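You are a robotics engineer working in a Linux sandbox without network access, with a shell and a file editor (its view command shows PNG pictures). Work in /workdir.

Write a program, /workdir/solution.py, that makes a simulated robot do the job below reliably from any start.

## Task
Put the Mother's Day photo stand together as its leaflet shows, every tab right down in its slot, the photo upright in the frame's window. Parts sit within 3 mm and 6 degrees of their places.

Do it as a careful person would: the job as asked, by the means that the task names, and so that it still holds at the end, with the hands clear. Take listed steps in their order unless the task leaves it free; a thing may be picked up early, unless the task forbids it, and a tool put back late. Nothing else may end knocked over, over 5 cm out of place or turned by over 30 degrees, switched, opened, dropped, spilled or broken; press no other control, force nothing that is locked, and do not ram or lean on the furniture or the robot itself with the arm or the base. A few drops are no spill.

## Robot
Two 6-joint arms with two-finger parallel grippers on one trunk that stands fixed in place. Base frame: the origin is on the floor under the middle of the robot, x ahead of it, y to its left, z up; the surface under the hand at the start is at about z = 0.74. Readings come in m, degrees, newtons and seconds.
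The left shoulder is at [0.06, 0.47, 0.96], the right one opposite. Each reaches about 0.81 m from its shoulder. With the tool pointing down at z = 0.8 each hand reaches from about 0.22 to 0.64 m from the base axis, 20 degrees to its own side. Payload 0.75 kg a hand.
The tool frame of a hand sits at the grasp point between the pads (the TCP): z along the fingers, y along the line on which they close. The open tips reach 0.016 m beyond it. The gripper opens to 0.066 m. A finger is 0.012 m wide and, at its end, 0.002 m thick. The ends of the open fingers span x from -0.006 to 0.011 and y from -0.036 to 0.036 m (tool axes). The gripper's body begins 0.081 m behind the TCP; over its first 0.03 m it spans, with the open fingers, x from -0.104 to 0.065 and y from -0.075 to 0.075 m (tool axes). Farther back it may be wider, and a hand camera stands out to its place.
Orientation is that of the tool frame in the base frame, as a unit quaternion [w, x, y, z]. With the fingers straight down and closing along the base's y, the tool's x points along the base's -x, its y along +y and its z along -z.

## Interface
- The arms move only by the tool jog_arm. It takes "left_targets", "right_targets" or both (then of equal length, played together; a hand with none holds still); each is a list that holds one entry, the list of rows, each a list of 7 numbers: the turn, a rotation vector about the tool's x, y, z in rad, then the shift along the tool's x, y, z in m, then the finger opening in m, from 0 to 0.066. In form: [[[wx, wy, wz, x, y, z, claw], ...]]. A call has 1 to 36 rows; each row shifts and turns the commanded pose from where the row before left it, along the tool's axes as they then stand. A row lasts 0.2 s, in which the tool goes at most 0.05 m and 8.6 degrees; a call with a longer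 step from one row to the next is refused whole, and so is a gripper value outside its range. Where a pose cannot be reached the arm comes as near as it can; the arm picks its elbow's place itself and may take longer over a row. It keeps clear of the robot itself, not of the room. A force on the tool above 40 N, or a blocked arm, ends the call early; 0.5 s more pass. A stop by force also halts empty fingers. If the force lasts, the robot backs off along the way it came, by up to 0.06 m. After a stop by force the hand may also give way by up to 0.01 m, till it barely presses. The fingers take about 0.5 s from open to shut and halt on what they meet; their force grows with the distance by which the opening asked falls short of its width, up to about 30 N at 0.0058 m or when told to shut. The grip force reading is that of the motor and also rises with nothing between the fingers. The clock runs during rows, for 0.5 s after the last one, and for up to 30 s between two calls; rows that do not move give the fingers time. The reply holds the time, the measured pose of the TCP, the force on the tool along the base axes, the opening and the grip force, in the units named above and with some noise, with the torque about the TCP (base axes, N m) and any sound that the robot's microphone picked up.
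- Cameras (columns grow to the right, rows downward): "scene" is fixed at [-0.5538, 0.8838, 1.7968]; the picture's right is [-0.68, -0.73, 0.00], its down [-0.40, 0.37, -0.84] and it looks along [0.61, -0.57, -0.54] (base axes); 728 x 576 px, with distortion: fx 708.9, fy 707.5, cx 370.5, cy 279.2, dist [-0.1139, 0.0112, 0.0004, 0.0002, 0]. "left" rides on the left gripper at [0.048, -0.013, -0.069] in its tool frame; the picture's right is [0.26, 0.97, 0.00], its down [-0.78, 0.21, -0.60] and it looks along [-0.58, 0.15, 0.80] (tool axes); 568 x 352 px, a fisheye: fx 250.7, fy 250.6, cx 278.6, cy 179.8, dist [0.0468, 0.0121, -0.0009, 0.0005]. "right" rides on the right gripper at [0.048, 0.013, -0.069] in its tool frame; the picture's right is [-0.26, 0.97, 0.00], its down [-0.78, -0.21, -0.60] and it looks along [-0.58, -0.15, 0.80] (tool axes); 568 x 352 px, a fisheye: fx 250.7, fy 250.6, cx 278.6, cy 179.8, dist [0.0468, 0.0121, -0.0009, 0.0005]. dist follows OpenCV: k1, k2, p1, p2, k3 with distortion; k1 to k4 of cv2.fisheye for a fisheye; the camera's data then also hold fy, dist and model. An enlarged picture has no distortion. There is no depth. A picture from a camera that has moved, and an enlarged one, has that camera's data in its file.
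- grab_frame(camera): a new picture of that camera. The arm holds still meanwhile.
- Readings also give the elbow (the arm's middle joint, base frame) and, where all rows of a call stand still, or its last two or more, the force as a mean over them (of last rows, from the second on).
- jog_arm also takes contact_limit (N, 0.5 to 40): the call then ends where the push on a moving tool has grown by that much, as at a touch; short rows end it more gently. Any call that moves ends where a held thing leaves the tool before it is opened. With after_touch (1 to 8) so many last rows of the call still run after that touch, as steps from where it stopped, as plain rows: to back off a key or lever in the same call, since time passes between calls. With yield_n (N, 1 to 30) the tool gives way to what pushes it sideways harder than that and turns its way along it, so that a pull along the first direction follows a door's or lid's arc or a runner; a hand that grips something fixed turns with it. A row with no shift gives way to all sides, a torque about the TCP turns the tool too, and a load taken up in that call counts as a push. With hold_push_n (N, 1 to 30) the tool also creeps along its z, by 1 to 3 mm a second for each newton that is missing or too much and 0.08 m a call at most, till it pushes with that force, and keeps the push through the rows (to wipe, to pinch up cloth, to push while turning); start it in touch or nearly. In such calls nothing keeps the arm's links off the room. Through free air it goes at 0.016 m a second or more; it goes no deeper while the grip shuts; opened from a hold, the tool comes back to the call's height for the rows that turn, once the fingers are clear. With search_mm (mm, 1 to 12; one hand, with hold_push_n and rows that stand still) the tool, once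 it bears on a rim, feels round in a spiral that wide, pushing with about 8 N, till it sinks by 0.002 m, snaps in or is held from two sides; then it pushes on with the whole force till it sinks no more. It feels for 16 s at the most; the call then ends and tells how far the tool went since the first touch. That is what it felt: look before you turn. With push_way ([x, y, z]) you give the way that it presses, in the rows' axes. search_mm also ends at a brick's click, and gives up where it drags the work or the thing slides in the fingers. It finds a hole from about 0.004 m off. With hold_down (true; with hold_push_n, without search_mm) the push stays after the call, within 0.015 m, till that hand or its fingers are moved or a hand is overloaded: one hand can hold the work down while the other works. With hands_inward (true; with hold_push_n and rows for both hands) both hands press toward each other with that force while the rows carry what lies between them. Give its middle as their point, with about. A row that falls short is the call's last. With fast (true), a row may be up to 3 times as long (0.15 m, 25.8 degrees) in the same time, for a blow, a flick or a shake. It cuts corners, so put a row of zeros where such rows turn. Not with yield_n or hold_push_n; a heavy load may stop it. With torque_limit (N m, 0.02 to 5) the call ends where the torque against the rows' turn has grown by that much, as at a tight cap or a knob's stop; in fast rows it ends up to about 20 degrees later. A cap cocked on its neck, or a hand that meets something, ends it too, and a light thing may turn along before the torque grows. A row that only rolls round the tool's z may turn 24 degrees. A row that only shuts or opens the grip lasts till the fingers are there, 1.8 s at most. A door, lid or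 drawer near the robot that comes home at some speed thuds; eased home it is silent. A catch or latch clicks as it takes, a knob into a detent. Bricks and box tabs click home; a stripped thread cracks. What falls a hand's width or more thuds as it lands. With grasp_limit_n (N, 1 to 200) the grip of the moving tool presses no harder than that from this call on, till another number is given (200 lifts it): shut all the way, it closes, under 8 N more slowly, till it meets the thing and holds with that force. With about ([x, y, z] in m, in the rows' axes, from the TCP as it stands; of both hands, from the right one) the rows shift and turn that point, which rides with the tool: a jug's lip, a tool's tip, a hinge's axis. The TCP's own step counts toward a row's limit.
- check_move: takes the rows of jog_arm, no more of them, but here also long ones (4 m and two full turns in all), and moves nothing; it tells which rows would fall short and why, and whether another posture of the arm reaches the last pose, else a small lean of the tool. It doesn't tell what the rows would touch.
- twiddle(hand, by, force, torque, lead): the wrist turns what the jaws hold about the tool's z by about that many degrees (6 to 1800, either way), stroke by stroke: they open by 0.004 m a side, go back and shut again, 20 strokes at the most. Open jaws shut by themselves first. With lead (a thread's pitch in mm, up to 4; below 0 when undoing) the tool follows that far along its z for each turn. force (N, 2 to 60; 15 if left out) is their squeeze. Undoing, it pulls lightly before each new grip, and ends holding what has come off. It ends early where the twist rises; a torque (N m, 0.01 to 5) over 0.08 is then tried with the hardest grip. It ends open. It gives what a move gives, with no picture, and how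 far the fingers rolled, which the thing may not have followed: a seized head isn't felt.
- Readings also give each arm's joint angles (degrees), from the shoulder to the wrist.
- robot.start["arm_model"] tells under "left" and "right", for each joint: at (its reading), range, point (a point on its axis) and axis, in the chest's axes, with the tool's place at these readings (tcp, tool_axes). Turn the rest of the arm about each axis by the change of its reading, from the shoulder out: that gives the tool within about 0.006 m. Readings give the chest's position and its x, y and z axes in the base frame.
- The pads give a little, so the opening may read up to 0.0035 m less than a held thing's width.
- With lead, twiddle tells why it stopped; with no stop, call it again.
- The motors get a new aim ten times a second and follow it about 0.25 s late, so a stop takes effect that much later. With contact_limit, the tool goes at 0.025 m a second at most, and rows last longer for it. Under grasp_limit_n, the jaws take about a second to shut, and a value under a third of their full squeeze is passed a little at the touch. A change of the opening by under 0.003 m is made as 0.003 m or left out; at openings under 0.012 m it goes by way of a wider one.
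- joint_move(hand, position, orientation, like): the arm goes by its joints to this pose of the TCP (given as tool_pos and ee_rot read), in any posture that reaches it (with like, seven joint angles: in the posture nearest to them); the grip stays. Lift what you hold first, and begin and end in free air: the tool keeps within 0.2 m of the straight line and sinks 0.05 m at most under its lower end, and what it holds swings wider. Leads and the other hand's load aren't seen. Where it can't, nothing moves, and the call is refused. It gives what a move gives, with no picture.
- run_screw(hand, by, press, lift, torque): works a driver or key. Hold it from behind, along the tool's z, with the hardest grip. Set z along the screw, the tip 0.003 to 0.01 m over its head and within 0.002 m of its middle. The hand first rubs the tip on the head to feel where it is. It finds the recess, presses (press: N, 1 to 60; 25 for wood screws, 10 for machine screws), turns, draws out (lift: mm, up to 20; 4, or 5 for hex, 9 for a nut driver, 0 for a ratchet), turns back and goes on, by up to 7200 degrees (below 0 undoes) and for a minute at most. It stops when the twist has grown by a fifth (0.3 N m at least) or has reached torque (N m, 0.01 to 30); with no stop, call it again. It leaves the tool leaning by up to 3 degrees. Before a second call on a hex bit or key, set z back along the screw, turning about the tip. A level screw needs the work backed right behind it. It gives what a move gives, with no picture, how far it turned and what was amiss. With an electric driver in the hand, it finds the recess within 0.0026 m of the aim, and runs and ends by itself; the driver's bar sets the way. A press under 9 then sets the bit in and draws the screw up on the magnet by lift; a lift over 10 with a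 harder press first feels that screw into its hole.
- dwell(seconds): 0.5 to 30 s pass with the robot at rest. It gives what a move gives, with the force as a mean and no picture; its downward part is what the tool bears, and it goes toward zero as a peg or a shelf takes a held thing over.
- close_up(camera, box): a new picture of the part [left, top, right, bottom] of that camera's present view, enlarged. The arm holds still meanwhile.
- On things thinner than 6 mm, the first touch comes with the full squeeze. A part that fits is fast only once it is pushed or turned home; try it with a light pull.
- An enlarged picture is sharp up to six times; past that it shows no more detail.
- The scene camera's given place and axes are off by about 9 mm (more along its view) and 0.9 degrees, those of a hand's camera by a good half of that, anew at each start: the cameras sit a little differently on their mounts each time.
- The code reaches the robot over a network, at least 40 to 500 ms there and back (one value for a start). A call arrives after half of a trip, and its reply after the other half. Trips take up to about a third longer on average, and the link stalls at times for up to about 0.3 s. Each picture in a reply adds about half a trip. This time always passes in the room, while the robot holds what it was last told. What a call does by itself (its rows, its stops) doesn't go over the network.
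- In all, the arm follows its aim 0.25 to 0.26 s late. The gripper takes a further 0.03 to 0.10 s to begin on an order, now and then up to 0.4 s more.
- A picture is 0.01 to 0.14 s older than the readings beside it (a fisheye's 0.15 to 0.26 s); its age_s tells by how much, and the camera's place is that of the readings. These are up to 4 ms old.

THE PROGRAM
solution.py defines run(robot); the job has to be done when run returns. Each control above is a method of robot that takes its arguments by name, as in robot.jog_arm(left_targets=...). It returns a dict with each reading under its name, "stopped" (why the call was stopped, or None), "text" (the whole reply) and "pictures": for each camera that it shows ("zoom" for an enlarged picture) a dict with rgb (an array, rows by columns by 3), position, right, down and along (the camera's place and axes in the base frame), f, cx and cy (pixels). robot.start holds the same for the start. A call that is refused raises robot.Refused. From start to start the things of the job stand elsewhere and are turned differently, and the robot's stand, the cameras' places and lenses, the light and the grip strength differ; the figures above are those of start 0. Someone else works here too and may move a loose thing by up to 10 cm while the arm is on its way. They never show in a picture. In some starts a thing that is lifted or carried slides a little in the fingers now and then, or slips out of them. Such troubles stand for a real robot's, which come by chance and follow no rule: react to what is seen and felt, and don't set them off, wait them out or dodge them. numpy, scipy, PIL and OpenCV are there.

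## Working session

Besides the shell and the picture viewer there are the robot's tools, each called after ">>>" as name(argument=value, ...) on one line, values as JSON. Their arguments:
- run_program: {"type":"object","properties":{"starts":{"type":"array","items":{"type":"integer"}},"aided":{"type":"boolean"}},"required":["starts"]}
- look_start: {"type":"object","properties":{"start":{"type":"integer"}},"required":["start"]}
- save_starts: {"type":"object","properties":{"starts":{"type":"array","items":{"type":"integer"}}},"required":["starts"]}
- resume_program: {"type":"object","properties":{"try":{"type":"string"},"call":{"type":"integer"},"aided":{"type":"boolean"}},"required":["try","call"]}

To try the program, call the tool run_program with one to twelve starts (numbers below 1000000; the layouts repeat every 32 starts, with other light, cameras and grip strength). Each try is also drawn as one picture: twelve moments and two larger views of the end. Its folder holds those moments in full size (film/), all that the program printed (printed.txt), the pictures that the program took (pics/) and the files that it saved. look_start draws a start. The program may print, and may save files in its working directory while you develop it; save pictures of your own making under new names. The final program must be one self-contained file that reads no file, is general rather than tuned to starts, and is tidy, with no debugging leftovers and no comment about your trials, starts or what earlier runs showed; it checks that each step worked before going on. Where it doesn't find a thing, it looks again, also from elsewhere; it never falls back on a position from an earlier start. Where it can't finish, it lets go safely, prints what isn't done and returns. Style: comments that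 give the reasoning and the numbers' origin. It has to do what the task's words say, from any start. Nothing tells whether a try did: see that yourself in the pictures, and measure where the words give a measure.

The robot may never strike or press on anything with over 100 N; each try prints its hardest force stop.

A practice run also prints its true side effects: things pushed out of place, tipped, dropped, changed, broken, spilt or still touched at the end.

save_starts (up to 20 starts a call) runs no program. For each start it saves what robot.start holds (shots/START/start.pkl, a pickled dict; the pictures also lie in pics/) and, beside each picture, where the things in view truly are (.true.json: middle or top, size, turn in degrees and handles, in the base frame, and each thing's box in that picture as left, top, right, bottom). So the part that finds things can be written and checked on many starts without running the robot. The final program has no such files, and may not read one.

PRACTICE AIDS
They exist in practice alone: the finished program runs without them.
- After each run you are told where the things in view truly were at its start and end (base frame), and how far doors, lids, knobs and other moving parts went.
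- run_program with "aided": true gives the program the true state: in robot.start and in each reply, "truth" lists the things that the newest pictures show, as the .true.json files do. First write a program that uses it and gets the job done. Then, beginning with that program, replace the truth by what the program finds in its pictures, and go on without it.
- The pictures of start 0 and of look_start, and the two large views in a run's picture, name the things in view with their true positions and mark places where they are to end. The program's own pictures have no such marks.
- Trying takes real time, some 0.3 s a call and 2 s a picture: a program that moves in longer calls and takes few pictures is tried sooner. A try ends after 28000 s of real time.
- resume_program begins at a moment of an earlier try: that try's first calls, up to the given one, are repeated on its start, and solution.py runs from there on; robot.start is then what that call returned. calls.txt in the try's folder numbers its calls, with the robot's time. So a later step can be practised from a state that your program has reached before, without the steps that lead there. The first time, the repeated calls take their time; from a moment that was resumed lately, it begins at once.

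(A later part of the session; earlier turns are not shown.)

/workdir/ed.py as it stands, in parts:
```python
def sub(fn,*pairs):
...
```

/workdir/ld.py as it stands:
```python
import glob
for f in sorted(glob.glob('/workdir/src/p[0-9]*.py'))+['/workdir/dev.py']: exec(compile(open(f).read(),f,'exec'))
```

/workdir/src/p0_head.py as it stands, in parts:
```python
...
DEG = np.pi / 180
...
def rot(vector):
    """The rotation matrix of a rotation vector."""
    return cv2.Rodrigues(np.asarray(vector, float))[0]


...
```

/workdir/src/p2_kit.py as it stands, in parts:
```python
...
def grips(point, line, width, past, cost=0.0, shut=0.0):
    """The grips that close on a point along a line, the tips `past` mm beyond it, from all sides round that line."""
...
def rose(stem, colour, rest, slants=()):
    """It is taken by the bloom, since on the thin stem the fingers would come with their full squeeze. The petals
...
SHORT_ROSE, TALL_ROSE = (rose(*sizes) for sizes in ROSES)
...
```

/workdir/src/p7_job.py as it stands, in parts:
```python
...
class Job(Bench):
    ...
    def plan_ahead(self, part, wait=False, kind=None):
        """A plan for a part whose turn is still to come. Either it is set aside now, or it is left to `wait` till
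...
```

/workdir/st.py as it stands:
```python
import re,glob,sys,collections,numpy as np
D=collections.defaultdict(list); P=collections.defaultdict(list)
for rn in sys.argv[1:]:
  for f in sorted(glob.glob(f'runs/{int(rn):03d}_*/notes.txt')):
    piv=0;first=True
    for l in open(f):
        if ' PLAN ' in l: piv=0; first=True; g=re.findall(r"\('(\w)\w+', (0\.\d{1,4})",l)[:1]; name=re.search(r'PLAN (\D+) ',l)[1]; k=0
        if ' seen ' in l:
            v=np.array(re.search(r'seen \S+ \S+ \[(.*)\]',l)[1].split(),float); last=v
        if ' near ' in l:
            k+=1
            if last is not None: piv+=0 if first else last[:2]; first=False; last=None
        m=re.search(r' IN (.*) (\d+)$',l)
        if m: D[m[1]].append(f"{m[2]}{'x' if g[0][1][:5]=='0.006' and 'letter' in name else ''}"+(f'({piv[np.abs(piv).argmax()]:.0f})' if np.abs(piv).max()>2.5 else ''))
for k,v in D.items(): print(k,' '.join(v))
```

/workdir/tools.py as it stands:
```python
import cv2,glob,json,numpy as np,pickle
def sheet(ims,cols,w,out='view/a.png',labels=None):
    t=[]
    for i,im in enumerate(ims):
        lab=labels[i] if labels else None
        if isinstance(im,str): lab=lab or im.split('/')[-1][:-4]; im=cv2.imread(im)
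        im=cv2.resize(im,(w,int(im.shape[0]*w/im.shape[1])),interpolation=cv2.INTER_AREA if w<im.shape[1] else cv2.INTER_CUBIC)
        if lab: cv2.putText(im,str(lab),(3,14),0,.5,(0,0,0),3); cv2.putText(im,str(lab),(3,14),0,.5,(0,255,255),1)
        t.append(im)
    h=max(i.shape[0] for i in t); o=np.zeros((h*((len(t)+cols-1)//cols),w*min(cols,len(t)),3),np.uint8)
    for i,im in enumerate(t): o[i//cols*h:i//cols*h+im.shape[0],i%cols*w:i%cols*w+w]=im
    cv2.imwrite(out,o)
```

```bash
cd /workdir && cat src/p3_vision.py
```

```text
# ---------------------------------------------------------------- vision

def tone(rgb, floor=10):
    """Brightness and two hue ratios as logarithms, so that exposure and colour cast only add to them. The floor
    keeps the grain of dark pixels from swinging them."""
    red, green, blue = np.moveaxis(np.log(np.asarray(rgb, np.float32) + floor), -1, 0)
    return np.stack([(red + green + blue) / 3, red - green, blue - green], -1)


TONES = tone(list(COLOURS.values()))


def mismatch(tones, paint):
    """How unlike the paint the tones are, as a sum of squared deviations. Shade changes brightness much
    and hue little."""
    slack = 0.045 + 0.13 * np.abs(TONES[paint]) + 0.04 * (TONES[paint][..., :1] < 4.3)
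    slack[..., 0] = 0.6
    return (((tones - TONES[paint]) / slack) ** 2).sum(-1)


class Picture:
    """An image with its lens."""

    def __init__(self, data):
        self.rgb = np.asarray(data['rgb'], np.float32)
        self.focal = np.array([data['f'], data.get('fy', data['f'])])
        self.centre = np.array([data['cx'], data['cy']])
        self.size = np.array(self.rgb.shape[1::-1])
        self.model = data.get('model')
        self.tint = np.zeros(3, np.float32)
        # The lens as a table from the angle off the axis to the radius in the image.
        self.angles = np.linspace(0, 1.5 if self.model != 'radial' else 0.9, 3000)
        self.radii = self.angles if self.model == 'fisheye' else np.tan(self.angles)
        if self.model:
            terms = data['dist'][:4 if self.model == 'fisheye' else 2]
            self.radii = self.radii * np.polyval([*terms[::-1], 1], self.radii ** 2)

    def project(self, points):
        off = norm(points[..., :2]) + 1e-12
        radius = np.interp(np.arctan2(off, points[..., 2]), self.angles, self.radii, right=50)
        return points[..., :2] * (radius / off)[..., None] * self.focal + self.centre

    def rays(self, pixels):
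        flat = (pixels - self.centre) / self.focal
        angle = np.interp(norm(flat), self.radii, self.angles)[..., None]
        return np.concatenate([unit(flat) * np.sin(angle), np.cos(angle)], -1)

    def shows(self, pixels, border=3):
        inside = ((pixels > border) & (pixels < self.size - 1 - border)).all(-1)
        if self.model == 'fisheye':  # black outside a circle of about 280 px
            inside &= norm(pixels - self.centre) < 278 - border
        return inside

    def box_round(self, points):
        """The square for a close-up of the points, or None if they don't show. A sixth of the width is the
        smallest that still adds detail."""
        pixels = self.project(points)
        pixels = pixels[self.shows(pixels)]
        if not len(pixels):
            return None
        half = np.clip(np.ptp(pixels, axis=0).max() / 2 + 8, self.size[0] / 12, 110)
        middle = ((pixels.min(0) + pixels.max(0)) / 2).clip(half, self.size - half)
        return [int(value) for value in (*(middle - half), *(middle + half))]

    def sample(self, pixels):
        return cv2.remap(self.rgb, pixels.astype(np.float32), None, cv2.INTER_CUBIC,
                         borderMode=cv2.BORDER_REPLICATE).clip(0, 255)

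    def grid(self, step):
        return np.stack(np.meshgrid(*[np.arange(step // 2, n, step) for n in self.size]), -1).astype(float)


class View:
    """Pictures from one camera pose, and the robot's own parts as they stood then."""

    def __init__(self, pictures, at, robot_parts=()):
        self.pictures, self.pose, self.robot_parts = pictures, at, list(robot_parts)

    def moved(self, by):
        return View(self.pictures, by @ self.pose,
                    [Body(body.name, body.shape, by @ body.pose) for body in self.robot_parts])

    def cast(self, picture, pixels, bodies):
        return cast(list(bodies) + self.robot_parts, self.pose[:3, 3],
                    picture.rays(pixels.reshape(-1, 2)) @ self.pose[:3, :3].T)

    def balance(self, bodies):
        """Takes each picture's exposure and colour cast from the large, known surfaces."""
        for picture in self.pictures:
            pixels = picture.grid(16)
            paint = self.cast(picture, pixels, bodies)[1]
            known = np.isin(paint, [PAINT['mat'], PAINT['table']]) & picture.shows(pixels).ravel()
            if known.sum() > 30:
                picture.tint = np.median((tone(picture.sample(pixels)).reshape(-1, 3) - TONES[paint])[known], 0)
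            else:
                picture.tint = self.pictures[0].tint


class Edges:
    """The edge points of some bodies that a picture should show, and how well the picture matches each of
    them at every offset across its edge."""

    def __init__(self, view, picture, targets, others, reach, spacing):
        self.view, self.picture, self.reach = view, picture, reach
        self.points, self.along, self.owner = self.outline(targets)
        self.keep(picture.shows(self.pixels()), 'points', 'along', 'owner')
        self.start = self.pixels()
        ahead = picture.project(apply(inv(view.pose), self.points + self.along * 1e-4))
        self.across = unit(ahead - self.start)[:, ::-1] * (1, -1)
        self.paints = np.zeros((len(self.points), 2), int)
        self.score = np.zeros((len(self.points), 2 * reach + 1))
        self.offset = self.score.copy()
        if len(self.points):
            self.thin_out(spacing)
            self.keep_visible(list(targets) + [body for body in others if body not in targets])
        if len(self.points):
            self.match()

    def keep(self, which, *names):
        for name in names or ('points', 'along', 'owner', 'start', 'across', 'paints', 'score', 'offset'):
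            setattr(self, name, getattr(self, name)[which])

    def pixels(self, moved=np.eye(4)):
        return self.picture.project(apply(inv(self.view.pose) @ moved, self.points))

    def outline(self, targets):
        """Silhouette edges, and creases that face the camera."""
        points, along, owner = [], [], []
        for index, body in enumerate(targets):
            at, way, one, two = body.shape.marks.transpose(1, 0, 2)
            sight = apply(inv(body.pose), self.view.pose[:3, 3]) - at
            front = (one * sight).sum(1) > 0, (two * sight).sum(1) > 0
            shown = (front[0] != front[1]) | (front[0] & ((one * two).sum(1) < 0.6))
            points.append(apply(body.pose, at[shown]))
            along.append(way[shown] @ body.pose[:3, :3].T)
            owner += [index] * shown.sum()
        return np.vstack(points), np.vstack(along), np.array(owner, int)

    def thin_out(self, spacing):
        """One point for each stretch of an edge; edges that coincide in the picture count once."""
        steep = np.abs(self.across[:, 0]) > 0.707
        far = norm(self.points - self.view.pose[:3, 3])
        line = (np.cross(self.points, self.along) * np.sign(self.along @ (3.1, 1.7, 1))[:, None] / (0.5 * MM))
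        cells = np.c_[np.where(steep, self.start[:, 1], self.start[:, 0]) // spacing, line.round(), steep]
        order = np.argsort(far)
        self.keep(order[np.unique(cells[order], axis=0, return_index=True)[1]])

    def keep_visible(self, bodies):
        """Looks just past each point on both sides: an edge shows where the two sides differ, nothing hides
        the point, and no other edge runs so close that the two blur into one."""
        steps = np.array([-2.5, -0.6, 0.6, 2.5])[:, None, None]
        depth, paint, normal, _ = (found.reshape(4, len(self.points), *found.shape[1:]) for found in
                                   self.view.cast(self.picture, self.start + steps * self.across, bodies))
        far = norm(self.points - self.view.pose[:3, 3])
        slack = 0.7 * MM + 3 * far / self.picture.focal[0]
        bent = (normal[:-1] * normal[1:]).sum(-1) < 0.6
        differ = (paint[1] != paint[2]) | bent[1]
        exposed = (depth[1:3].min(0) > far - 3 * slack) & (np.abs(depth[1:3] - far).min(0) < slack)
        alone = (paint[0] == paint[1]) & (paint[2] == paint[3])
        self.paints = paint[1:3].T
        self.keep(differ & exposed & alone)

    def profiles(self):
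        """The colours along a line across each edge, averaged over a few pixels along the edge."""
        offsets = np.arange(-self.reach - 3, self.reach + 4)
        line = self.start[:, None] + offsets[:, None] * self.across[:, None]
        ahead = self.across[:, None, ::-1] * (1, -1)
        rgb = np.mean([self.picture.sample(line + step * ahead) for step in (-2, -1, 0, 1, 2)], 0)
        return rgb, self.picture.shows(line[:, 3:-3], 2)

    def match(self):
        rgb, shown = self.profiles()
        slope = norm(rgb[:, 3:-1] - rgb[:, 1:-3])
        contrast = norm(rgb[:, 4:-2] - rgb[:, 2:-4]) / (norm(rgb[:, 3:-3]) + 60)
        tones = tone((rgb[:, 1:] + rgb[:, :-1]) / 2) - self.picture.tint
        score = shown * contrast ** 2 / (contrast ** 2 + 0.05 ** 2)
        for side, paint in zip((tones[:, :-5], tones[:, 5:]), self.paints.T[..., None]):
            score *= np.where(paint > 0, 1 / (1 + (mismatch(side, paint) / 10) ** 2), 0.8)
        # Only the slope's peaks count; a parabola places them between the pixels.
        before, here, after = slope[:, :-2], slope[:, 1:-1], slope[:, 2:]
        self.score = score * ((here > before) & (here >= after))
        between = (after - before) / (2 * np.maximum(2 * here - before - after, 1e-9))
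        self.offset = np.arange(-self.reach, self.reach + 1) + between.clip(-0.5, 0.5)

    def shifts(self, moved):
        return ((self.pixels(moved) - self.start) * self.across).sum(1)

    def slopes(self, frame, step):
        """How far each point has gone across its edge after a step in the frame, and the derivative of that."""
        moves = [frame @ motion(step + nudge) @ inv(frame) for nudge in np.r_[np.zeros((1, 6)), np.eye(6) * 1e-5]]
        shifts = np.array([self.shifts(moved) for moved in moves])
        return shifts[0], (shifts[1:] - shifts[0]).T / 1e-5


class Fit:
    """Finds the rigid motion of some bodies that lays their edges on those in the views.

    The motion is sought as a step in `frame` with the covariance `prior`. Afterwards `moved` is that motion
    in the board's frame, `info` the inverse covariance that the pictures alone give the step, and `share`
    the part of the expected edge points that was found."""

    def __init__(self, views, targets, others, frame, prior, spacing=7):
        self.views, self.targets, self.others, self.frame = views, targets, others, frame
        self.spacing, self.prior = spacing, prior
        self.step, self.info = np.zeros(6), np.zeros((6, 6))
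        self.share, self.count, self.found = 0.0, 0, 0.0
        for doubt, widths in ((1, (3, 2, 1.2)), (0, (1.5, 1, 0.7, 0.7))):
            self.gather(doubt)
            if self.count < 8:
                break
            if doubt:
                self.search()
            for width in widths:
                self.refine(width)

    @property
    def moved(self):
        return self.frame @ motion(self.step) @ inv(self.frame)

    def gather(self, doubt):
        """Collects the edges at the present step, looking as far to their sides as the prior asks."""
        self.origin = self.step.copy()
        targets = [Body(body.name, body.shape, self.moved @ body.pose) for body in self.targets]
        others = [body for body in self.others if body not in self.targets]
        sigma = np.sqrt(np.diag(self.prior))
        self.edges = []
        for view in self.views:
            nearest = min(self.targets, key=lambda body: norm(body.pose[:3, 3] - view.pose[:3, 3]))
            far = max(norm(nearest.pose[:3, 3] - view.pose[:3, 3]), 0.08)
            lever = min(norm(apply(nearest.pose, nearest.shape.corners) - self.frame[:3, 3]).max() / far, 1)
            angle = 2.5 * np.hypot(sigma[:3].max() * lever, sigma[3:].max() / min(far, 0.2))
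            for picture in view.pictures:
                reach = int(min(4 + doubt * angle * picture.focal[0], 70))
                self.edges.append(Edges(view, picture, targets, others, reach, self.spacing))
        self.edges = [edges for edges in self.edges if len(edges.points)]
        self.count = sum(len(edges.points) for edges in self.edges)

    def slopes(self, edges):
        """The edges were gathered at the step `origin`; this is how they lie at the present one."""
        return edges.slopes(self.frame @ motion(self.origin), step_of(inv(motion(self.origin)) @ motion(self.step)))

    def search(self):
        """Draws steps from the prior, keeps those that match best and draws again round them, ever closer.
        This gets past neighbouring edges, at which a mere descent would stop."""
        random = np.random.default_rng(0)
        stride = self.count // 350 + 1
        slopes = [self.slopes(edges)[1][::stride] for edges in self.edges]
        root = np.linalg.cholesky(self.prior)
        sway = np.vstack(slopes) @ root
        strength, axes = np.linalg.eigh(sway.T @ sway / len(sway))
        draws = random.normal(size=(2500, 6))
        draws[0] = 0
        for width in np.geomspace(max(np.sqrt(strength.sum()) / 3.5, 1.5), 1.2, 7):
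            total = 0
            for edges, slope in zip(self.edges, slopes):
                gaps = np.subtract.outer(*[np.arange(edges.score.shape[1])] * 2)
                near = np.exp(-gaps ** 2 * 2 / width ** 2)
                table = np.pad((edges.score[::stride] ** 4 @ near) ** 0.25, ((0, 0), (1, 1)))
                index = (draws @ (slope @ root).T + edges.reach + 1.5).clip(0, table.shape[1] - 1).astype(int)
                total = total + table[np.arange(len(slope)), index].sum(1)
            best = draws[np.argsort((draws ** 2).sum(1) * 0.004 - total / len(sway))[:30]]
            scatter = np.minimum(0.5 * width / np.sqrt(strength + 1e-9), 0.5)
            draws = np.r_[best, best.repeat(25, 0) + random.normal(size=(750, 6)) * scatter @ axes.T]
        self.step = root @ best[0]

    def refine(self, width):
        """One Gauss-Newton step toward the nearest good edge of each point."""
        info, pull, self.found = np.zeros((6, 6)), np.zeros(6), 0.0
        for edges in self.edges:
            shifts, slope = self.slopes(edges)
            misses = edges.offset - shifts[:, None]
            scale = max(edges.picture.focal[0] / 500, 1)  # the shapes are no finer in a close-up
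            weights = edges.score / (1 + (misses / (width * scale)) ** 2) ** 2
            pick = np.arange(len(shifts)), weights.argmax(1)
            edges.miss, edges.weight = misses[pick], weights[pick]
            edges.hit = (np.abs(edges.miss) < 1.2 * scale) & (edges.score[pick] > 0.15)
            # Neighbouring points err alike, so each counts as good to a pixel only.
            info += slope.T * edges.weight @ slope / scale ** 2
            pull += slope.T @ (edges.weight * edges.miss) / scale ** 2
            self.found += edges.hit.sum()
        stiffness = np.linalg.inv(self.prior)
        self.step = self.step + np.linalg.solve(info + stiffness, pull - stiffness @ self.step)
        self.info, self.share = info, self.found / self.count


class Evidence:
    """For each pixel of a picture, how much better each paint explains it than the known bodies do."""

    def __init__(self, view, picture, bodies):
        self.view, self.picture, self.maps = view, picture, {}
        pixels = picture.grid(4)
        depth, paint = (found.reshape(pixels.shape[:2]) for found in view.cast(picture, pixels, bodies)[:2])
        self.depth = np.where(picture.shows(pixels), depth, 0)
        self.tones = tone(cv2.GaussianBlur(picture.rgb, None, 0.6)) - picture.tint
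        self.known = np.full(self.tones.shape[:2], 99, np.float32)
        for index in np.unique(paint):  # near a border, the paint of either side will do
            near = cv2.resize(cv2.dilate(np.uint8(paint == index), np.ones((3, 3))), tuple(picture.size)) > 0
            self.known[near] = np.minimum(self.known[near], mismatch(self.tones[near], index) if index else -1)

    def odds(self, paint):
        """Logarithmic, and bounded both ways, so that no few pixels decide."""
        if paint not in self.maps:
            likely = np.exp(-mismatch(self.tones, paint) / 2) + 0.02
            self.maps[paint] = np.log(likely / (np.exp(-self.known / 2) + 0.02)) * (self.known >= 0) * bool(paint)
        return self.maps[paint]

    def score(self, shape, poses):
        """The mean odds over the shape's skin, for each of its poses."""
        points, normals, paints = (column[::len(column) // 130 + 1] for column in shape.skin)
        seen = inv(self.view.pose) @ poses
        turns = seen[:, :3, :3].transpose(0, 2, 1)
        points = points @ turns + seen[:, None, :3, 3]
        far = norm(points)
        column, row = (self.picture.project(points) + 0.5).clip(0, self.picture.size - 4).astype(int).transpose(2, 0, 1)
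        weight = -((normals @ turns * points).sum(-1) / far).clip(None, 0)
        weight *= far < self.depth[row // 4, column // 4] * 1.03
        return sum((self.odds(paint)[row[:, paints == paint], column[:, paints == paint]]
                    * weight[:, paints == paint]).sum(1) for paint in set(paints)) * 4 / len(paints)


def lattice(xs, ys, z, yaws):
    """Level poses at all pairings of these places (mm) and turns (degrees)."""
    turns = np.array([pose(rot(Z * yaw * DEG)) for yaw in yaws])
    return (np.array([spot(x, y, z) for x in xs for y in ys])[:, None] @ turns).reshape(-1, 4, 4)


def level_spread(degrees, mm):
    """The covariance of a step for something that stays flat on the table."""
    return spread(np.array([0.01, 0.01, degrees]), np.array([mm, mm, 0.01]))


def climb(score, poses, about, doubt):
    """Keeps the best of some poses, scatters new ones round them by turns about a point, and so on, ever closer."""
    random = np.random.default_rng(0)
    for shrink in np.geomspace(1, 0.15, 8):
        best = poses[np.argsort(-score(poses))[:12]]
        steps = random.normal(size=(len(best) * 25, 6)) * np.sqrt(np.diag(doubt)) * shrink
        poses = np.r_[best, best.repeat(25, 0) @ shift(about) @ motions(steps) @ shift(-about)]
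    return poses[score(poses).argmax()]


def find_board(view, parts):
    """The scene camera's view as it stands in the board's frame, or None. The board is found by its colours
    first, and then by its edges."""
    bodies = BOARD + [part for part in parts if part.known]
    poses = lattice(range(320, 650, 15), range(-255, 260, 15), 0, range(-24, 25, 6))
    for _ in range(3):  # each round knows the colour cast better
        evidence = Evidence(view, view.pictures[0], [Body('table', ROOM[0].shape, shift(X * 0.5))])
        guess = poses[sum(evidence.score(body.shape, poses @ body.pose) for body in bodies
                          if body.name in ('base', 'mat', 'frame')).argmax()]
        seen = view.moved(inv(guess))
        seen.balance(bodies + ROOM)
        fit = Fit([seen], bodies, ROOM, spot(0, 0, MAT_TOP), spread(np.array([1, 1, 3]), 12), spacing=4)
        if fit.share > 0.6:
            return seen.moved(inv(fit.moved))
    return None


def lock_on(view, bodies, doubt):
    """Roughly places a view whose pose is in too much doubt to go by edges: it lays the patches of colour that the
    bodies should show on those in the picture."""
    picture = view.pictures[0]
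    pixels = picture.grid(4)
    depth, paint, _, owner = view.cast(picture, pixels, bodies)
    free = picture.shows(pixels) & (owner < len(bodies)).reshape(pixels.shape[:2])
    tones = tone(picture.sample(pixels)) - picture.tint
    liking = np.array([1 / (1 + mismatch(tones, index) / 3) for index in range(len(TONES))])
    liking = (liking - 0.4) * free
    chosen = np.concatenate([some[::len(some) // 150 + 1] for some in
                             (np.flatnonzero(paint == index) for index in range(1, len(TONES)))])
    points = picture.rays(pixels.reshape(-1, 2)[chosen]) * depth[chosen, None]

    def score(poses):
        seen = picture.project(points @ poses[:, :3, :3].transpose(0, 2, 1) + poses[:, None, :3, 3])
        column, row = (seen.clip(0, picture.size - 1) // 4).astype(int).transpose(2, 0, 1)
        return liking[paint[chosen], row, column].sum(1) / (free[row, column].sum(1) + 50)

    guesses = motions(np.random.default_rng(0).multivariate_normal(np.zeros(6), doubt, 2000))
    best = climb(score, guesses, np.median(points, 0), spread(2, 7))
    return view.moved(view.pose @ inv(best) @ inv(view.pose))


def buried(points):
    """How far the points lie under the mat's or the table's top."""
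    over_mat = ((points > MAT.low + 3 * MM) & (points < MAT.high - 3 * MM))[..., :2].all(-1)
    return (np.where(over_mat, MAT_TOP, TABLE_TOP) * MM - points[..., 2]).clip(0)


def at_rest(kind, at):
    """The pose, lifted out of the table. A round part gets the spin that has one of its grips level."""
    level = unit(np.cross(Z, at[:3, 2]) + Y * 1e-6)
    turn = np.c_[np.cross(level, at[:3, 2]), level, at[:3, 2]] if kind.round else at[:3, :3]
    return pose(turn, at[:3, 3] + Z * buried(apply(at, kind.shape.corners)).max())


def sightings(kind, evidence, bodies, places):
    """Poses in which a part of this kind shows, each with a merit. Its main colour is sought over the places
    first; where that shows, the whole part is turned and shifted till its colours and then its edges fit."""
    points, _, paints = kind.shape.skin
    main = max(kind.shape.solids, key=lambda solid: solid.volume).paint
    heart = points[paints == main].mean(0)
    blob = Shape(slab(0, 0, 12, 12, (2, 14), list(COLOURS)[main]), pitch=4)
    warmth = np.array([seen.score(blob, places) for seen in evidence])
    total, found = warmth.sum(0), []
    # It may lie as it does on a level top, or lean on something in any way.
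    choices = (np.array([pose(rot(Z * yaw * DEG) @ rest[:3, :3]) for rest in kind.rests for yaw in range(0, 360, 4)]),
               motions(np.c_[Rotation.random(500, random_state=0).as_rotvec(), np.zeros((500, 3))]))
    for _ in range(6):
        index = total.argmax()
        if total[index] <= 0:
            break
        place = places[index, :3, 3] + Z * 0.011
        total[norm(places[:, :2, 3] - place[:2]) < 0.025] = 0
        best = [evidence[i] for i in np.argsort([norm(seen.view.pose[:3, 3] - place) for seen in evidence])
                if warmth[i, index]][:7]

        def score(poses):
            corners = kind.shape.corners[::3] @ poses[:, :3, :3].transpose(0, 2, 1) + poses[:, None, :3, 3]
            return (sum(seen.score(kind.shape, poses) for seen in best) / (len(best) + 1)
                    - (buried(corners).max(1) / 0.015) ** 2)

        for turns in choices:
            at = shift(place) @ turns[0] @ shift(-heart)
            for doubt in spread(15, 6), spread(8, 3):  # a thin stem tells the turn only once the place is right
                at = climb(score, np.r_[[at], shift(apply(at, heart)) @ turns @ shift(-heart)], heart, doubt)
            for doubt in spread(6, 2), spread(3, 1):
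                fit = Fit([seen.view for seen in best], [Body('part', kind.shape, at)], bodies, at @ shift(heart),
                          doubt, 3)
                at = fit.moved @ at
            if buried(apply(at, kind.shape.corners)).max() < 4 * MM:
                found.append(((fit.found / (fit.count + 20) - 0.45) * max(score(at[None])[0] + 0.3, 0),
                              at_rest(kind, at)))
            note('  sighting', list(COLOURS)[main], apply(at, kind.middle) / MM, len(best), fit.share, fit.count, score(at[None])[0])  #D
    return found


def find_leaflet(views, bodies):
    """The leaflet as an obstacle. It is sought all along the strip behind the mat; if its edges aren't found,
    it is taken to fill all of that."""
    fits = [Fit(views, [Body('leaflet', LEAFLET, at)], bodies, at, level_spread(5, 18), spacing=5)
            for at in lattice([185], range(-125, 126, 50), TABLE_TOP, (-6, 6))]
    fit = max(fits, key=lambda fit: fit.share)
    places = [fit.moved @ fit.frame] if fit.share > 0.6 else [spot(135, y, TABLE_TOP) for y in (-120, 120)]
    return [Body('leaflet', LEAFLET, at) for at in places]
```

```bash
cd /workdir && cat src/p1_shapes.py; python3 - <<'E'
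import pickle
s=pickle.load(open('shots/0/start.pkl','rb'))
m=s['arm_model']['right']
print(type(m), m.keys() if hasattr(m,'keys') else len(m))
for j in (m['joints'] if 'joints' in m else m): print(j if not isinstance(j,dict) else (j.get('at'), j.get('range')))
E
```

```text
# ---------------------------------------------------------------- shapes

# What the surfaces look like under white light (red, green, blue), read off close-ups.
COLOURS = {
    'unknown': (128, 128, 128), 'mat': (153, 165, 169), 'table': (200, 164, 111), 'wood': (159, 131, 91),
    'mint': (190, 220, 194), 'flutes': (66, 57, 40), 'card': (98, 77, 51), 'teal': (23, 43, 45),
    'red': (135, 52, 50), 'pink': (149, 89, 103), 'navy': (34, 31, 40), 'gold': (116, 87, 34),
    'straw': (169, 149, 105), 'soil': (91, 73, 60), 'box': (116, 113, 106), 'paper': (200, 195, 181),
    'green': (52, 78, 42)}
PAINT = {name: index for index, name in enumerate(COLOURS)}


class Solid:
    """The convex hull of some points, given in mm. Without a colour it is a hole."""

    def __init__(self, points, colour=None):
        self.points = np.asarray(points, float) * MM
        self.paint = PAINT[colour] if colour else -1
        hull = ConvexHull(self.points)
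        self.triangles, self.normals, self.volume = self.points[hull.simplices], hull.equations[:, :3], hull.volume
        self.planes = hull.equations[np.unique(hull.equations.round(5), axis=0, return_index=True)[1]]
        self.edges = []
        for face, neighbours in enumerate(hull.neighbors):
            for corner, other in enumerate(neighbours):
                normals = hull.equations[[face, other], :3]
                if other > face and normals[0] @ normals[1] < 0.9999:
                    self.edges.append(np.r_[self.points[np.delete(hull.simplices[face], corner)], normals])


def block(xs, ys, zs, colour=None):
    return Solid(list(itertools.product(xs, ys, zs)), colour)


def span(middle, size):
    return middle - size / 2, middle + size / 2


def plate(thickness, outline, colour=None):
    """A convex outline of (y, z) points, drawn out along x."""
    return Solid([(x, y, z) for x in span(0, thickness) for y, z in outline], colour)


def mirrored(half):
    return [(side * y, z) for y, z in half for side in (1, -1)]


def circle(radius, sides):
    """A polygon that runs as far outside the circle as inside it."""
    angles = (np.arange(sides) + 0.5) * 2 * np.pi / sides
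    return np.c_[np.cos(angles), np.sin(angles)] * radius * 3 / (1 + 2 * np.cos(np.pi / sides))


def lathe(profile, colour=None, sides=16, x=0, y=0):
    """A convex profile of (radius, z) points, turned about z."""
    return Solid([(x + u, y + v, z) for radius, z in profile for u, v in circle(radius, sides)], colour)


class Shape:
    """A union of solids less some holes. `marks` are points along all edges, `pitch` mm apart, and `margin`
    is how many mm other things should keep off the shape."""

    def __init__(self, *parts, pitch=1.5, margin=0):
        self.pitch, self.margin = pitch * MM, margin * MM
        self.solids = [part for part in parts if part.paint >= 0]
        parts = self.solids + [part for part in parts if part.paint < 0]
        self.planes = np.vstack([part.planes for part in parts])
        self.first = np.cumsum([0] + [len(part.planes) for part in parts])
        self.paints = np.array([solid.paint for solid in self.solids])
        self.corners = np.vstack([solid.points for solid in self.solids])
        self.low, self.high = self.corners.min(0), self.corners.max(0)
        marks = []
        for start, end, *normals in (edge for part in parts for edge in part.edges):
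            count = int(np.ceil(norm(end - start) / self.pitch))
            marks += [(start + (end - start) * (i + 0.5) / count, unit(end - start), *normals)
                      for i in range(count)]
        self.marks = np.array(marks)

    def cast(self, origin, rays):
        """Distance, paint and surface normal where each ray first meets the shape."""
        slope = rays @ self.planes[:, :3].T + 1e-12
        meet = -(self.planes[:, :3] @ origin + self.planes[:, 3]) / slope
        enter = np.maximum.reduceat(np.where(slope < 0, meet, -9), self.first[:-1], axis=1)
        leave = np.minimum.reduceat(np.where(slope > 0, meet, 9), self.first[:-1], axis=1)
        count = len(self.solids)
        depth = enter[:, :count]
        for hole in range(count, enter.shape[1]):
            inside = (enter[:, [hole]] - 1e-6 < depth) & (depth < leave[:, [hole]])
            depth = np.where(inside, leave[:, [hole]], depth)
        depth = np.where((depth > 0) & (depth < leave[:, :count] - 1e-6), depth, 9)
        nearest = depth.min(1)
        face = np.abs(meet - nearest[:, None]).argmin(1)
        facing = -np.sign(slope[np.arange(len(rays)), face])
        return nearest, self.paints[depth.argmin(1)], self.planes[face, :3] * facing[:, None]

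    def distance(self, points):
        """A lower bound of each point's distance from the solids."""
        count = len(self.solids)
        planes = self.planes[:self.first[count]]
        return np.maximum.reduceat(points @ planes[:, :3].T + planes[:, 3], self.first[:count], axis=1).min(1)

    def skin(self):
        """Points spread evenly over the surface, two pitches apart, with their normals and paints."""
        points, normals, paints = [], [], []
        for solid in self.solids:
            first, sides = solid.triangles[:, 0], solid.triangles[:, 1:] - solid.triangles[:, :1]
            area = np.cumsum(norm(np.cross(sides[:, 0], sides[:, 1]))) / 2 / (2 * self.pitch) ** 2
            face = np.searchsorted(area, np.arange(0.5, area[-1]))
            share = np.outer(np.arange(len(face)) + 0.5, (0.7549, 0.5698)) % 1  # fills a square evenly
            share = np.where(share.sum(1, keepdims=True) > 1, 1 - share, share)
            points.append(first[face] + (share[..., None] * sides[face]).sum(1))
            normals.append(solid.normals[face])
            paints += [solid.paint] * len(face)
        points, normals = np.vstack(points), np.vstack(normals)
        outer = self.distance(points + normals * 1e-5) > 0
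        return points[outer], normals[outer], np.array(paints)[outer]

    def dots(self):
        """The points by which the shape's distance from others is judged."""
        points = np.r_[self.corners, self.marks[:, 0], self.skin[0]]
        return points[np.unique(points // (2 * self.pitch), axis=0, return_index=True)[1]]


class Body:
    """A shape at a pose in the board's frame."""

    def __init__(self, name, shape, at):
        self.name, self.shape = name, shape
        self.put(at)

    def put(self, at):
        self.pose, corners = at, apply(at, self.shape.corners)
        self.low, self.high = corners.min(0) - self.shape.margin, corners.max(0) + self.shape.margin


def clearance(movers, obstacles, most=0.015):
    """The least gap between two sets of bodies beyond their margins, or `most` if it is wider than that."""
    lows, highs = (np.array([getattr(body, end) for body in obstacles]) for end in ('low', 'high'))
    for mover in movers:
        for index in np.flatnonzero(np.maximum(lows - mover.high, mover.low - highs).max(1) < most):
            shape = obstacles[index].shape
            margin = mover.shape.margin + shape.margin
            dots = apply(inv(obstacles[index].pose) @ mover.pose, mover.shape.dots)
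            outside = np.maximum(shape.low - dots, dots - shape.high).clip(0)
            outside = np.sqrt(outside ** 2 @ np.ones(3))
            near = outside <= max(most + margin, 0)
            if near.any():
                gaps = np.maximum(shape.distance(dots[near]), np.where(outside > 0, outside, -9)[near])
                most = min(most, gaps.min() - margin)
    return most


def cast(bodies, origin, rays):
    """Distance (9 for none), paint, normal and body index of what each ray meets."""
    depth, paint = np.full(len(rays), 9.0), np.zeros(len(rays), int)
    normal, owner = np.zeros((len(rays), 3)), np.full(len(rays), -1)
    for index, body in enumerate(bodies):
        start, local = apply(inv(body.pose), origin), rays @ body.pose[:3, :3] + 1e-12
        low, high = (body.shape.low - start) / local, (body.shape.high - start) / local
        enter = np.maximum(np.minimum(low, high).max(1), 0)
        near = np.flatnonzero((enter < np.maximum(low, high).min(1)) & (enter < depth))
        if len(near):
            far, paints, normals = body.shape.cast(start, local[near])
            front = far < depth[near]
            hit = near[front]
            depth[hit], paint[hit], owner[hit] = far[front], paints[front], index
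            normal[hit] = normals[front] @ body.pose[:3, :3].T
    return depth, paint, normal, owner

<class 'dict'> dict_keys(['at', 'range', 'point', 'axis', 'slides', 'tcp', 'tool_axes'])
at
range
point
axis
slides
tcp
tool_axes
```

```bash
cd /workdir && python3 - <<'E'
import pickle
s=pickle.load(open('shots/0/start.pkl','rb'))
for k in 'left','right':
  m=s['arm_model'][k]
  print(m['at'], m['range'])
E
cat dev.py | head -80; cat mock.py | head -70; cat ed.py build.py n.sh
```

```text
[56.89, 40.56, 0.0, 46.54, 0.0, 93.69, 56.8] [[-175.0, 175.0], [-104.0, 70.0], [0.0, 0.0], [2.0, 178.0], [-175.0, 175.0], [-105.0, 126.0], [-175.0, 175.0]]
[33.21, 4.38, 0.0, 88.42, -0.1, 88.05, 33.1] [[-175.0, 175.0], [-104.0, 70.0], [0.0, 0.0], [2.0, 178.0], [-175.0, 175.0], [-105.0, 126.0], [-175.0, 175.0]]
from tools import *
import time,os
np.set_printoptions(precision=2,suppress=True,linewidth=170)
def loadpic(fn):
    j=json.load(open(fn[:-3]+'json')); j['rgb']=cv2.imread(fn)[...,::-1]; return j
def campose(j): return pose(Rotation.from_matrix(np.c_[j['right'],j['down'],j['along']]).as_matrix(),j['position'])
def picgroups(run):
    out=[]
    for fn in sorted(glob.glob(run+'/pics/*.png'),key=lambda f:int(f.split('/')[-1].split('_')[0])):
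        if 'scene' in fn or '/000_' in fn: continue
        if 'zoom' in fn: out[-1][1].append(loadpic(fn))
        else: out.append((fn.split('_')[-1][:-4],[loadpic(fn)]))
    return out
def draw(view,pic,bodies,others=(),fit=None,s=2):
    im=cv2.resize(pic.rgb[...,::-1].astype(np.uint8),None,fx=s,fy=s,interpolation=cv2.INTER_CUBIC)
    if fit is None:
        e=Edges(view,pic,bodies,others,2,3)
        for p in e.start: cv2.circle(im,tuple(((p+.5)*s*16-8).astype(int).tolist()),10,(255,0,255),-1,cv2.LINE_AA,4)
    else:
      for e in fit.edges:
        if e.picture is pic:
            for p,h in zip(e.start+fit.slopes(e)[0][:,None]*e.across,e.hit): cv2.circle(im,tuple(((p+.5)*s*16-8).astype(int).tolist()),12*s,(255,80,0) if h else (0,0,255),-1,cv2.LINE_AA,4)
    return im
def ortho(view,o,u,v,ur,vr,ppm,grid=10,gain=1):
    a,b=np.meshgrid(np.arange(ur[0]*ppm,ur[1]*ppm)/ppm,np.arange(vr[1]*ppm,vr[0]*ppm,-1)/ppm)
    P=apply(inv(view.pose),(np.array(o)+a[...,None]*np.array(u)+b[...,None]*np.array(v))/1000); out=np.zeros(a.shape+(3,),np.uint8)
    for c in view.pictures:
        p=c.project(P); m=c.shows(p,1); out[m]=((c.sample(p)[...,::-1]/255)**(1/gain)*255)[m]
    if grid:
        ov=out.copy()
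        for g in range(-1000,1000,grid):
            cv2.line(ov,(int((g-ur[0])*ppm),0),(int((g-ur[0])*ppm),9999),(255,0,255),1); cv2.line(ov,(0,int((vr[1]-g)*ppm)),(9999,int((vr[1]-g)*ppm)),(255,0,255),1)
        out=cv2.addWeighted(out,.7,ov,.3,0)
        for g in range(-1000,1000,grid):
            for col,w in (((0,0,0),2),((0,255,255),1)):
                cv2.putText(out,str(g),(int((g-ur[0])*ppm)-8,10),0,.35,col,w); cv2.putText(out,str(g),(0,int((vr[1]-g)*ppm)+4),0,.35,col,w)
    return out
def truth(s):
    out={}
    for f in glob.glob(f'/workdir/shots/{s%32}/pics/*.true.json'):
        for t in json.load(open(f))['things']:
            if t['centre'] not in [u['centre'] for u in out.get(t['name'],[])]: out.setdefault(t['name'],[]).append(t)
    return out
def origin(s): return np.array(truth(s)['pocket frame'][0]['centre'])*[1,1,0]-[.085,.265,0]
def startof(s): return pickle.load(open(f'/workdir/shots/{s}/start.pkl','rb'))
class Fake:
    def __init__(s,n): s.start=startof(n)
def truepose(t,kind,O):
    c=np.array(t['centre'])-O; y=t['yaw']*DEG
    if kind in(SHORT_ROSE,TALL_ROSE): R=rot(Z*(y-np.pi/2))@rot(Y*t['tilt']*DEG)
    elif kind is PLANTER: R=rot(Z*(y+np.pi/2))@rot(Y*t['tilt']*DEG*(t['tilt']>60))
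    else: R=np.eye(3)
    return pose(R,c-R@kind.middle)
def why(pl,place,n=12):
    """list IK-feasible entries at a place with the limiting pair"""
    pl.rc=getattr(pl,'rc',None) if hasattr(pl,'rc') else np.stack([pl.reach_costs(a) for a in pl.arms],-1); c=pl.rc[place]; out=[]
    for i in np.argsort(c.ravel())[:n]:
        t,g,a=np.unravel_index(i,c.shape)
        if not np.isfinite(c[t,g,a]): break
        T=pl.tools[place,t,g]; gr=pl.kind.grips[g]; arm=pl.arms[a]; q=arm.true.joints(T)
        m=min((clearance([b],[o]),b.name,o.name) for b in arm.bodies(q,gr.width+.006) for o in pl.obstacles[place]+[Body('part',pl.kind.shape,pl.places[place]@pl.kind.turns[t])])
        out.append(f"  {arm.side[0]} g{g} w{gr.width*1000:.0f} z{T[:3,2]} x{T[:3,0]} c{c[t,g,a]:.1f} {m[0]*1000:.1f} {m[1]}/{m[2]}")
    print('\n'.join(out))
NAMES={'little sun hat':['hat'],'matchbox planter':['planter'],'short paper rose':['first short rose','second short rose'],'tall paper rose':['tall rose']}
def truekit(s):
    P=kit(); by={p.name:p for p in P}; t=truth(s)
    for n,l in NAMES.items():
        for m,u in zip(l,t[n]): by[m].put(truepose(u,by[m].kind,origin(s)))
    if s%32==8: by['tall rose'].put(truepose(dict(u,yaw=62),TALL_ROSE,origin(s)))
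    for n,T in seen(s).items():
        if n in by: by[n].put(at_rest(by[n].kind,T))
    return P
def seen(s): return pickle.load(open(f'/workdir/seen/{s%32}.pkl','rb')) if os.path.exists(f'/workdir/seen/{s%32}.pkl') else {}
def leaflets(s): return [Body('leaflet',LEAFLET,T) for T in seen(s).get('leaflet',[spot(170,0,740)])]
def paint_tones(v,pic,bodies,step=2):
    px=pic.grid(step); paint=v.cast(pic,px,bodies)[1].reshape(px.shape[:2])*pic.shows(px); T=tone(pic.sample(px)); out={}
    for n,i in PAINT.items():
        m=cv2.erode(np.uint8(paint==i),np.ones((3,3)))>0
        if i and m.sum()>5: out[n]=T[m]
    return out
"""python3 mock.py STARTS : the job's logic with perfect motion and sight. V=1 prints notes; J=mm jitters loose parts"""
exec(open('ld.py').read())
import sys,traceback
NOTES=[]; W={}
def note(*a):
    NOTES.append(f"[{W['n']}] "+' '.join(f'{x:.2f}' if isinstance(x,float) else str(x) for x in a))
    if os.environ.get('V') and not a[0].startswith((' ','pick','shut','views','seen','near')): print(NOTES[-1],flush=True)
def checkpoint(job): pass
def follow(s,path,scatter):
    W['n']+=1+len(path)//36; s.joints=np.array(path[-1]); s.reply={'text':'','stopped':None}
    assert np.isfinite(path).all()
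    arm=W['job'].arms[s.side=='right']; h=W['held'].get(s.side)
    if h:
        W['true'][h[0]]=arm.tool@h[1]
        if W.get('fault'): W['fault'](s,arm,h)
Drive.follow=follow
def set_fingers(s,opening,rows=4):
    W['n']+=1; s.opening=s.width=min(opening,.066); s.squeeze=0; s.reply={'text':'','stopped':None}; c=W.get('carry'); arm=W['job'].arms[s.side=='right']
    if c and opening==c.leg.grip.shut:
        s.width=c.leg.grip.width-MM; s.squeeze=10; W['held'][s.side]=(c.part.name,inv(arm.tool)@W['true'][c.part.name])
    elif W['held'].pop(s.side,None) and c.part.name!='base': W['true'][c.part.name]=c.socket.seat@c.turn
Drive.set_fingers=set_fingers
Drive.pinch=set_fingers
_ho=Carry.holding
Carry.holding=lambda s:(s.arm.side in W['held']) if s.leg.grip.light else _ho(s)
def stands_in(s,part,socket,views):
    T=W['true'][part.name]; part.put(socket.seat)
    if norm(T[:2,3]-socket.seat[:2,3])<.003 and T[2,2]>.99: part.put(T); return True
Bench.stands_in=stands_in
_ci=Carry.__init__
def ci(s,*a): _ci(s,*a); W['carry']=s
Carry.__init__=ci
def find_room(s):
    s.place_robot(shift(W['O'])); s.room+=leaflets(W['start']); W['job']=s
    for a in s.arms: a.true.cover=a.true.cover*1e-4
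Bench.find_room=find_room
def look(s,arm,points=None): W['n']+=1+(points is not None); return View([],arm.true.camera(arm.joints),[])
Bench.look=look
Bench.find_camera=lambda *a:True
def measure(s,part,views,doubt,frame=None):
    T=W['true'][part.name]
    if norm(T[:3,3]-part.pose[:3,3])>.01: return False
    s.move(part,T@inv(part.pose)); return True
Bench.measure=measure
def find(s,parts,views):
    for p in parts:
        if not p.known: p.put(W['true'][p.name]); p.known=True
Bench.find=find
def fw(s,p): s.look_round(apply(p.pose,np.array([(-1.3,y,14) for y in range(-4,22,2)])*MM),1); return True
Bench.fills_window=fw
_sd=Slide.release
def sd(s): _sd(s); W['true'][s.part.name]=s.part.pose
Slide.release=sd
def play(n,fault=None,edit=None):
    NOTES.clear(); W.clear(); W.update(n=0,start=n,O=origin(n),held={},true={p.name:p.pose for p in truekit(n)},fault=fault); r=Fake(n%32); r.Refused=ZeroDivisionError; t0=time.time()
    if edit: edit(W['true'])
    out=[]; globals()['print']=(lambda *a,**k:out.append(' '.join(map(str,a)))) if not os.environ.get('V') else __builtins__.print
    try: run(r)
    except Exception: out.append(traceback.format_exc()[-700:])
    del globals()['print']
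    tr=[l.split(' ',2)[2] for l in NOTES if 'TROUBLE' in l]
    print(n,W['n'],f'{time.time()-t0:.0f}s',' '.join(out).replace('The photo stand is put together.','ok').split('Not in place')[0],{t:tr.count(t) for t in tr} or '',flush=True)
if __name__=='__main__':
    for n in map(int,sys.argv[1:]): play(n)
def sub(fn,*pairs):
    fn=fn if '.' in fn else __import__('glob').glob(f'/workdir/src/{fn}*.py')[0]; s=open(fn).read()
    for a,b in zip(pairs[::2],pairs[1::2]):
        if isinstance(a,tuple):
            i=s.index(a[0]); j=s.index(a[1],i+1) if a[1] else len(s); s=s[:i]+b+s[j:]
        else:
            assert a in s,(fn,a); s=s.replace(a,b)
    open(fn,'w').write(s)
import glob,sys,re
s=''.join(open(f).read() for f in sorted(glob.glob('/workdir/src/p[0-9]*.py')))
if 'final' in sys.argv: s=''.join(l for l in s.splitlines(True) if not l.rstrip().endswith('#D'))
else:
    s+=open('/workdir/src/z_dev.py').read()
    for f in sys.argv[1:]: s+=open(f).read()
compile(s,'solution.py','exec'); open('/workdir/solution.py','w').write(s); print(s.count('\n'),'lines')
#!/bin/bash
# n.sh RUN START [grep -v pattern]: compact notes
cat /workdir/runs/$(printf %03d $1)_*start$2/notes.txt | grep -vE "${3:-^$}" | sed 's/  */ /g;s/\[ /[/g;s/ \]/]/g;s/\b0\././g;s/array//g'
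```

```bash
cd /workdir && cp -r src /tmp/src_bak10 && python3 - <<'E'
from ed import sub
sub('p2', "def rose(stem, colour, rest, slants=()):", "def rose(stem, colour, rest):",
 "    holds += [grips((0, 0, stem + 10.5), rot(X * slant * DEG) @ Y, 19, 3, 3 + abs(slant) / 20, 19) for slant in slants]\n", "",
 ("ROSES = (34", "# The roses again"), "SHORT_ROSE, TALL_ROSE = rose(34, 'pink', (86 * Y, 6.5)), rose(56, 'red', (83 * Y, 1.5))\n")
sub('p7', "def plan_ahead(self, part, wait=False, kind=None):", "def plan_ahead(self, part, wait=False):",
 "        twins[turn].kind = kind or part.kind\n", "")
sub('p4', "[110, 68, 146", "[110, 69.5, 146", "# Some degrees inside the joints' ranges,", "# Inside the joints' ranges,")
E
python3 st.py 30 | tail -30; cat h6.py | head -30; ls runs/030_start23 | head -30 | tr '\n' ' '
```

```text
strut 1 5 1 1 3 2 1 2 1 4 1 4
frame 1 1 1 1 2 5 1 1 1 3 2 1
photo 2 1 2 1 1 1 3 1 1 2 1 1
heart crest 1 1 1 1 1 1 1 1 1 1 2 2
dress form 1 1 1 1 1 12 1 1 2 1 1 5
hat 1 8(-4) 1 1 1 2 6 4 10 1 1 2(-3)
letter O 2 2 1 1 2 2 3(-3) 3 2 2 1 2
left letter M 1 3 1 1 2 2 5(3) 1 3 1 5 3 1 1 1 12 3(3) 4 1 2 1
right letter M 2 1 3 5 2 6 1 1 1 1 1 8
planter 1 1 1 1 1 1 1 1 1 3 1 2
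first short rose 2 1 1 1 3 2 3 4(-3) 1 1 1 1
second short rose 1 1 2 2 3 1 1 1 1 1 2
tall rose 1 1 1 2 1 1 1 3 1 1 3(3)
exec(open('ld.py').read())
import glob
S=startof(0); m=S['arm_model']['right']; print([(j['at'],j['range']) for j in (m['joints'] if 'joints' in m else m.values()) if isinstance(j,dict) and 'range' in j])
rows=[]
for d in glob.glob('runs/030_*'):
    r=Run('30.'+d.split('start')[1])
    for mv in r.moves:
        if mv['path'][-1][1]>65*DEG and mv['learn']: rows.append((mv['path'][-1][1]/DEG,(mv['q']-mv['path'][-1])[1]/DEG,(mv['path'][-1]-Drive.lag_terms(mv['path'][-1],mv['ways'])@mv['lags'])[1]/DEG))
print(np.array(sorted(rows))[-14:].T)
for hi in (68,69,70):
  HIGHEST[1]=hi*DEG
  for st,call,name in ((23,59,'first short rose'),(23,100,'first short rose'),(23,123,'first short rose')):
    r=Run(f'30.{st}'); fs=sorted((int(f.split('state')[1][:-4]),f) for f in glob.glob(r.dir+'/state*.pkl')); J=loadstate([f for n,f in fs if n<=call][-1])
    p=[p for p in J.parts if p.name==name][0]; print(hi,call,p.middle/MM,round(J.plan_ahead(p).cost,1),round(J.plan_ahead(p,kind=ASLANT[p.kind]).cost,1))
calls.txt film.png log.pkl notes.txt printed.txt solution.py start.pkl state1001.pkl state1022.pkl state1042.pkl state1063.pkl state1082.pkl state112.pkl state123.pkl state168.pkl state228.pkl state261.pkl state266.pkl state298.pkl state398.pkl state465.pkl state48.pkl state503.pkl state550.pkl state585.pkl state59.pkl state650.pkl state662.pkl state706.pkl state719.pkl 
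```

```bash
cd /workdir && diff -r /tmp/src_bak10 src; ./n.sh 30 5 'fit|views|pick|shut' | grep -n -A42 'ADVANCE dress' | grep -E 'near|seen|IN|ADV' | cut -c1-170 | head -40
```

```text
diff -r /tmp/src_bak10/p2_kit.py src/p2_kit.py
95c95
< def rose(stem, colour, rest, slants=()):
---
> def rose(stem, colour, rest):
99d98
<     holds += [grips((0, 0, stem + 10.5), rot(X * slant * DEG) @ Y, 19, 3, 3 + abs(slant) / 20, 19) for slant in slants]
160,163c159
< ROSES = (34, 'pink', (86 * Y, 6.5)), (56, 'red', (83 * Y, 1.5))
< SHORT_ROSE, TALL_ROSE = (rose(*sizes) for sizes in ROSES)
< # A bloom is nearly a ball, so it can be gripped aslant, too. That will do to fetch a rose out of a corner.
< ASLANT = {kind: rose(*sizes, slants=(-45, -22, 22, 45)) for kind, sizes in zip((SHORT_ROSE, TALL_ROSE), ROSES)}
---
> SHORT_ROSE, TALL_ROSE = rose(34, 'pink', (86 * Y, 6.5)), rose(56, 'red', (83 * Y, 1.5))
diff -r /tmp/src_bak10/p4_arm.py src/p4_arm.py
9,10c9,10
< # Some degrees inside the joints' ranges, and off the straight elbow and wrist, where the posture could flip.
< LOWEST, HIGHEST = np.array([[-110, -70, 28, -170, 10, -171], [110, 68, 146, 170, 121, 171]]) * DEG
---
> # Inside the joints' ranges, and off the straight elbow and wrist, where the posture could flip.
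> LOWEST, HIGHEST = np.array([[-110, -70, 28, -170, 10, -171], [110, 69.5, 146, 170, 121, 171]]) * DEG
diff -r /tmp/src_bak10/p7_job.py src/p7_job.py
268c268
<     def plan_ahead(self, part, wait=False, kind=None):
---
>     def plan_ahead(self, part, wait=False):
278d277
<         twins[turn].kind = kind or part.kind
93:[246] ADVANCE dress form 
95-[268] seen True True [1.22 -.34 -.11 -.19 3.12 10.15]
96-[270] near [-.36 -.6 1.48] peck [-.15 -.07 .53 -.61 .22 -3.69] [.9 .2 2.6]
100-[273] IN dress form 1
101-[282] seen True True [-.05 -.17 -.35 .05 .04 -13.37]
103-[282] ADVANCE hat 
117-[312] seen True True [.59 .2 -.2 .23 1.12 7.15]
118-[314] near [.4 .51 3.97] peck [.17 -.05 -.15 -.8 -.54 -4.67] [1. -3. 1.9]
119-[319] seen True True [.34 .04 -.41 .1 -.31 -4.64]
122-[320] IN hat 1
123-[329] seen True True [-1.22 .81 -. .55 -. -10.17]
125-[329] ADVANCE letter O 
127-[352] seen True True [.14 -.33 -.63 1.64 .08 11.41]
128-[354] near [1.27 -.69 1.19] peck [.33 -.04 .02 .52 .89 -1.38] [-3.5 -8.5 1.7]
130-[358] near [1.27 3.52 5.57] peck [-.04 -.04 .03 .63 .27 -2.37] [.8 1.7 1.5]
133-[360] IN letter O 2
134-[369] seen True True [-.17 .15 .9 .05 .11 -12.84]
```

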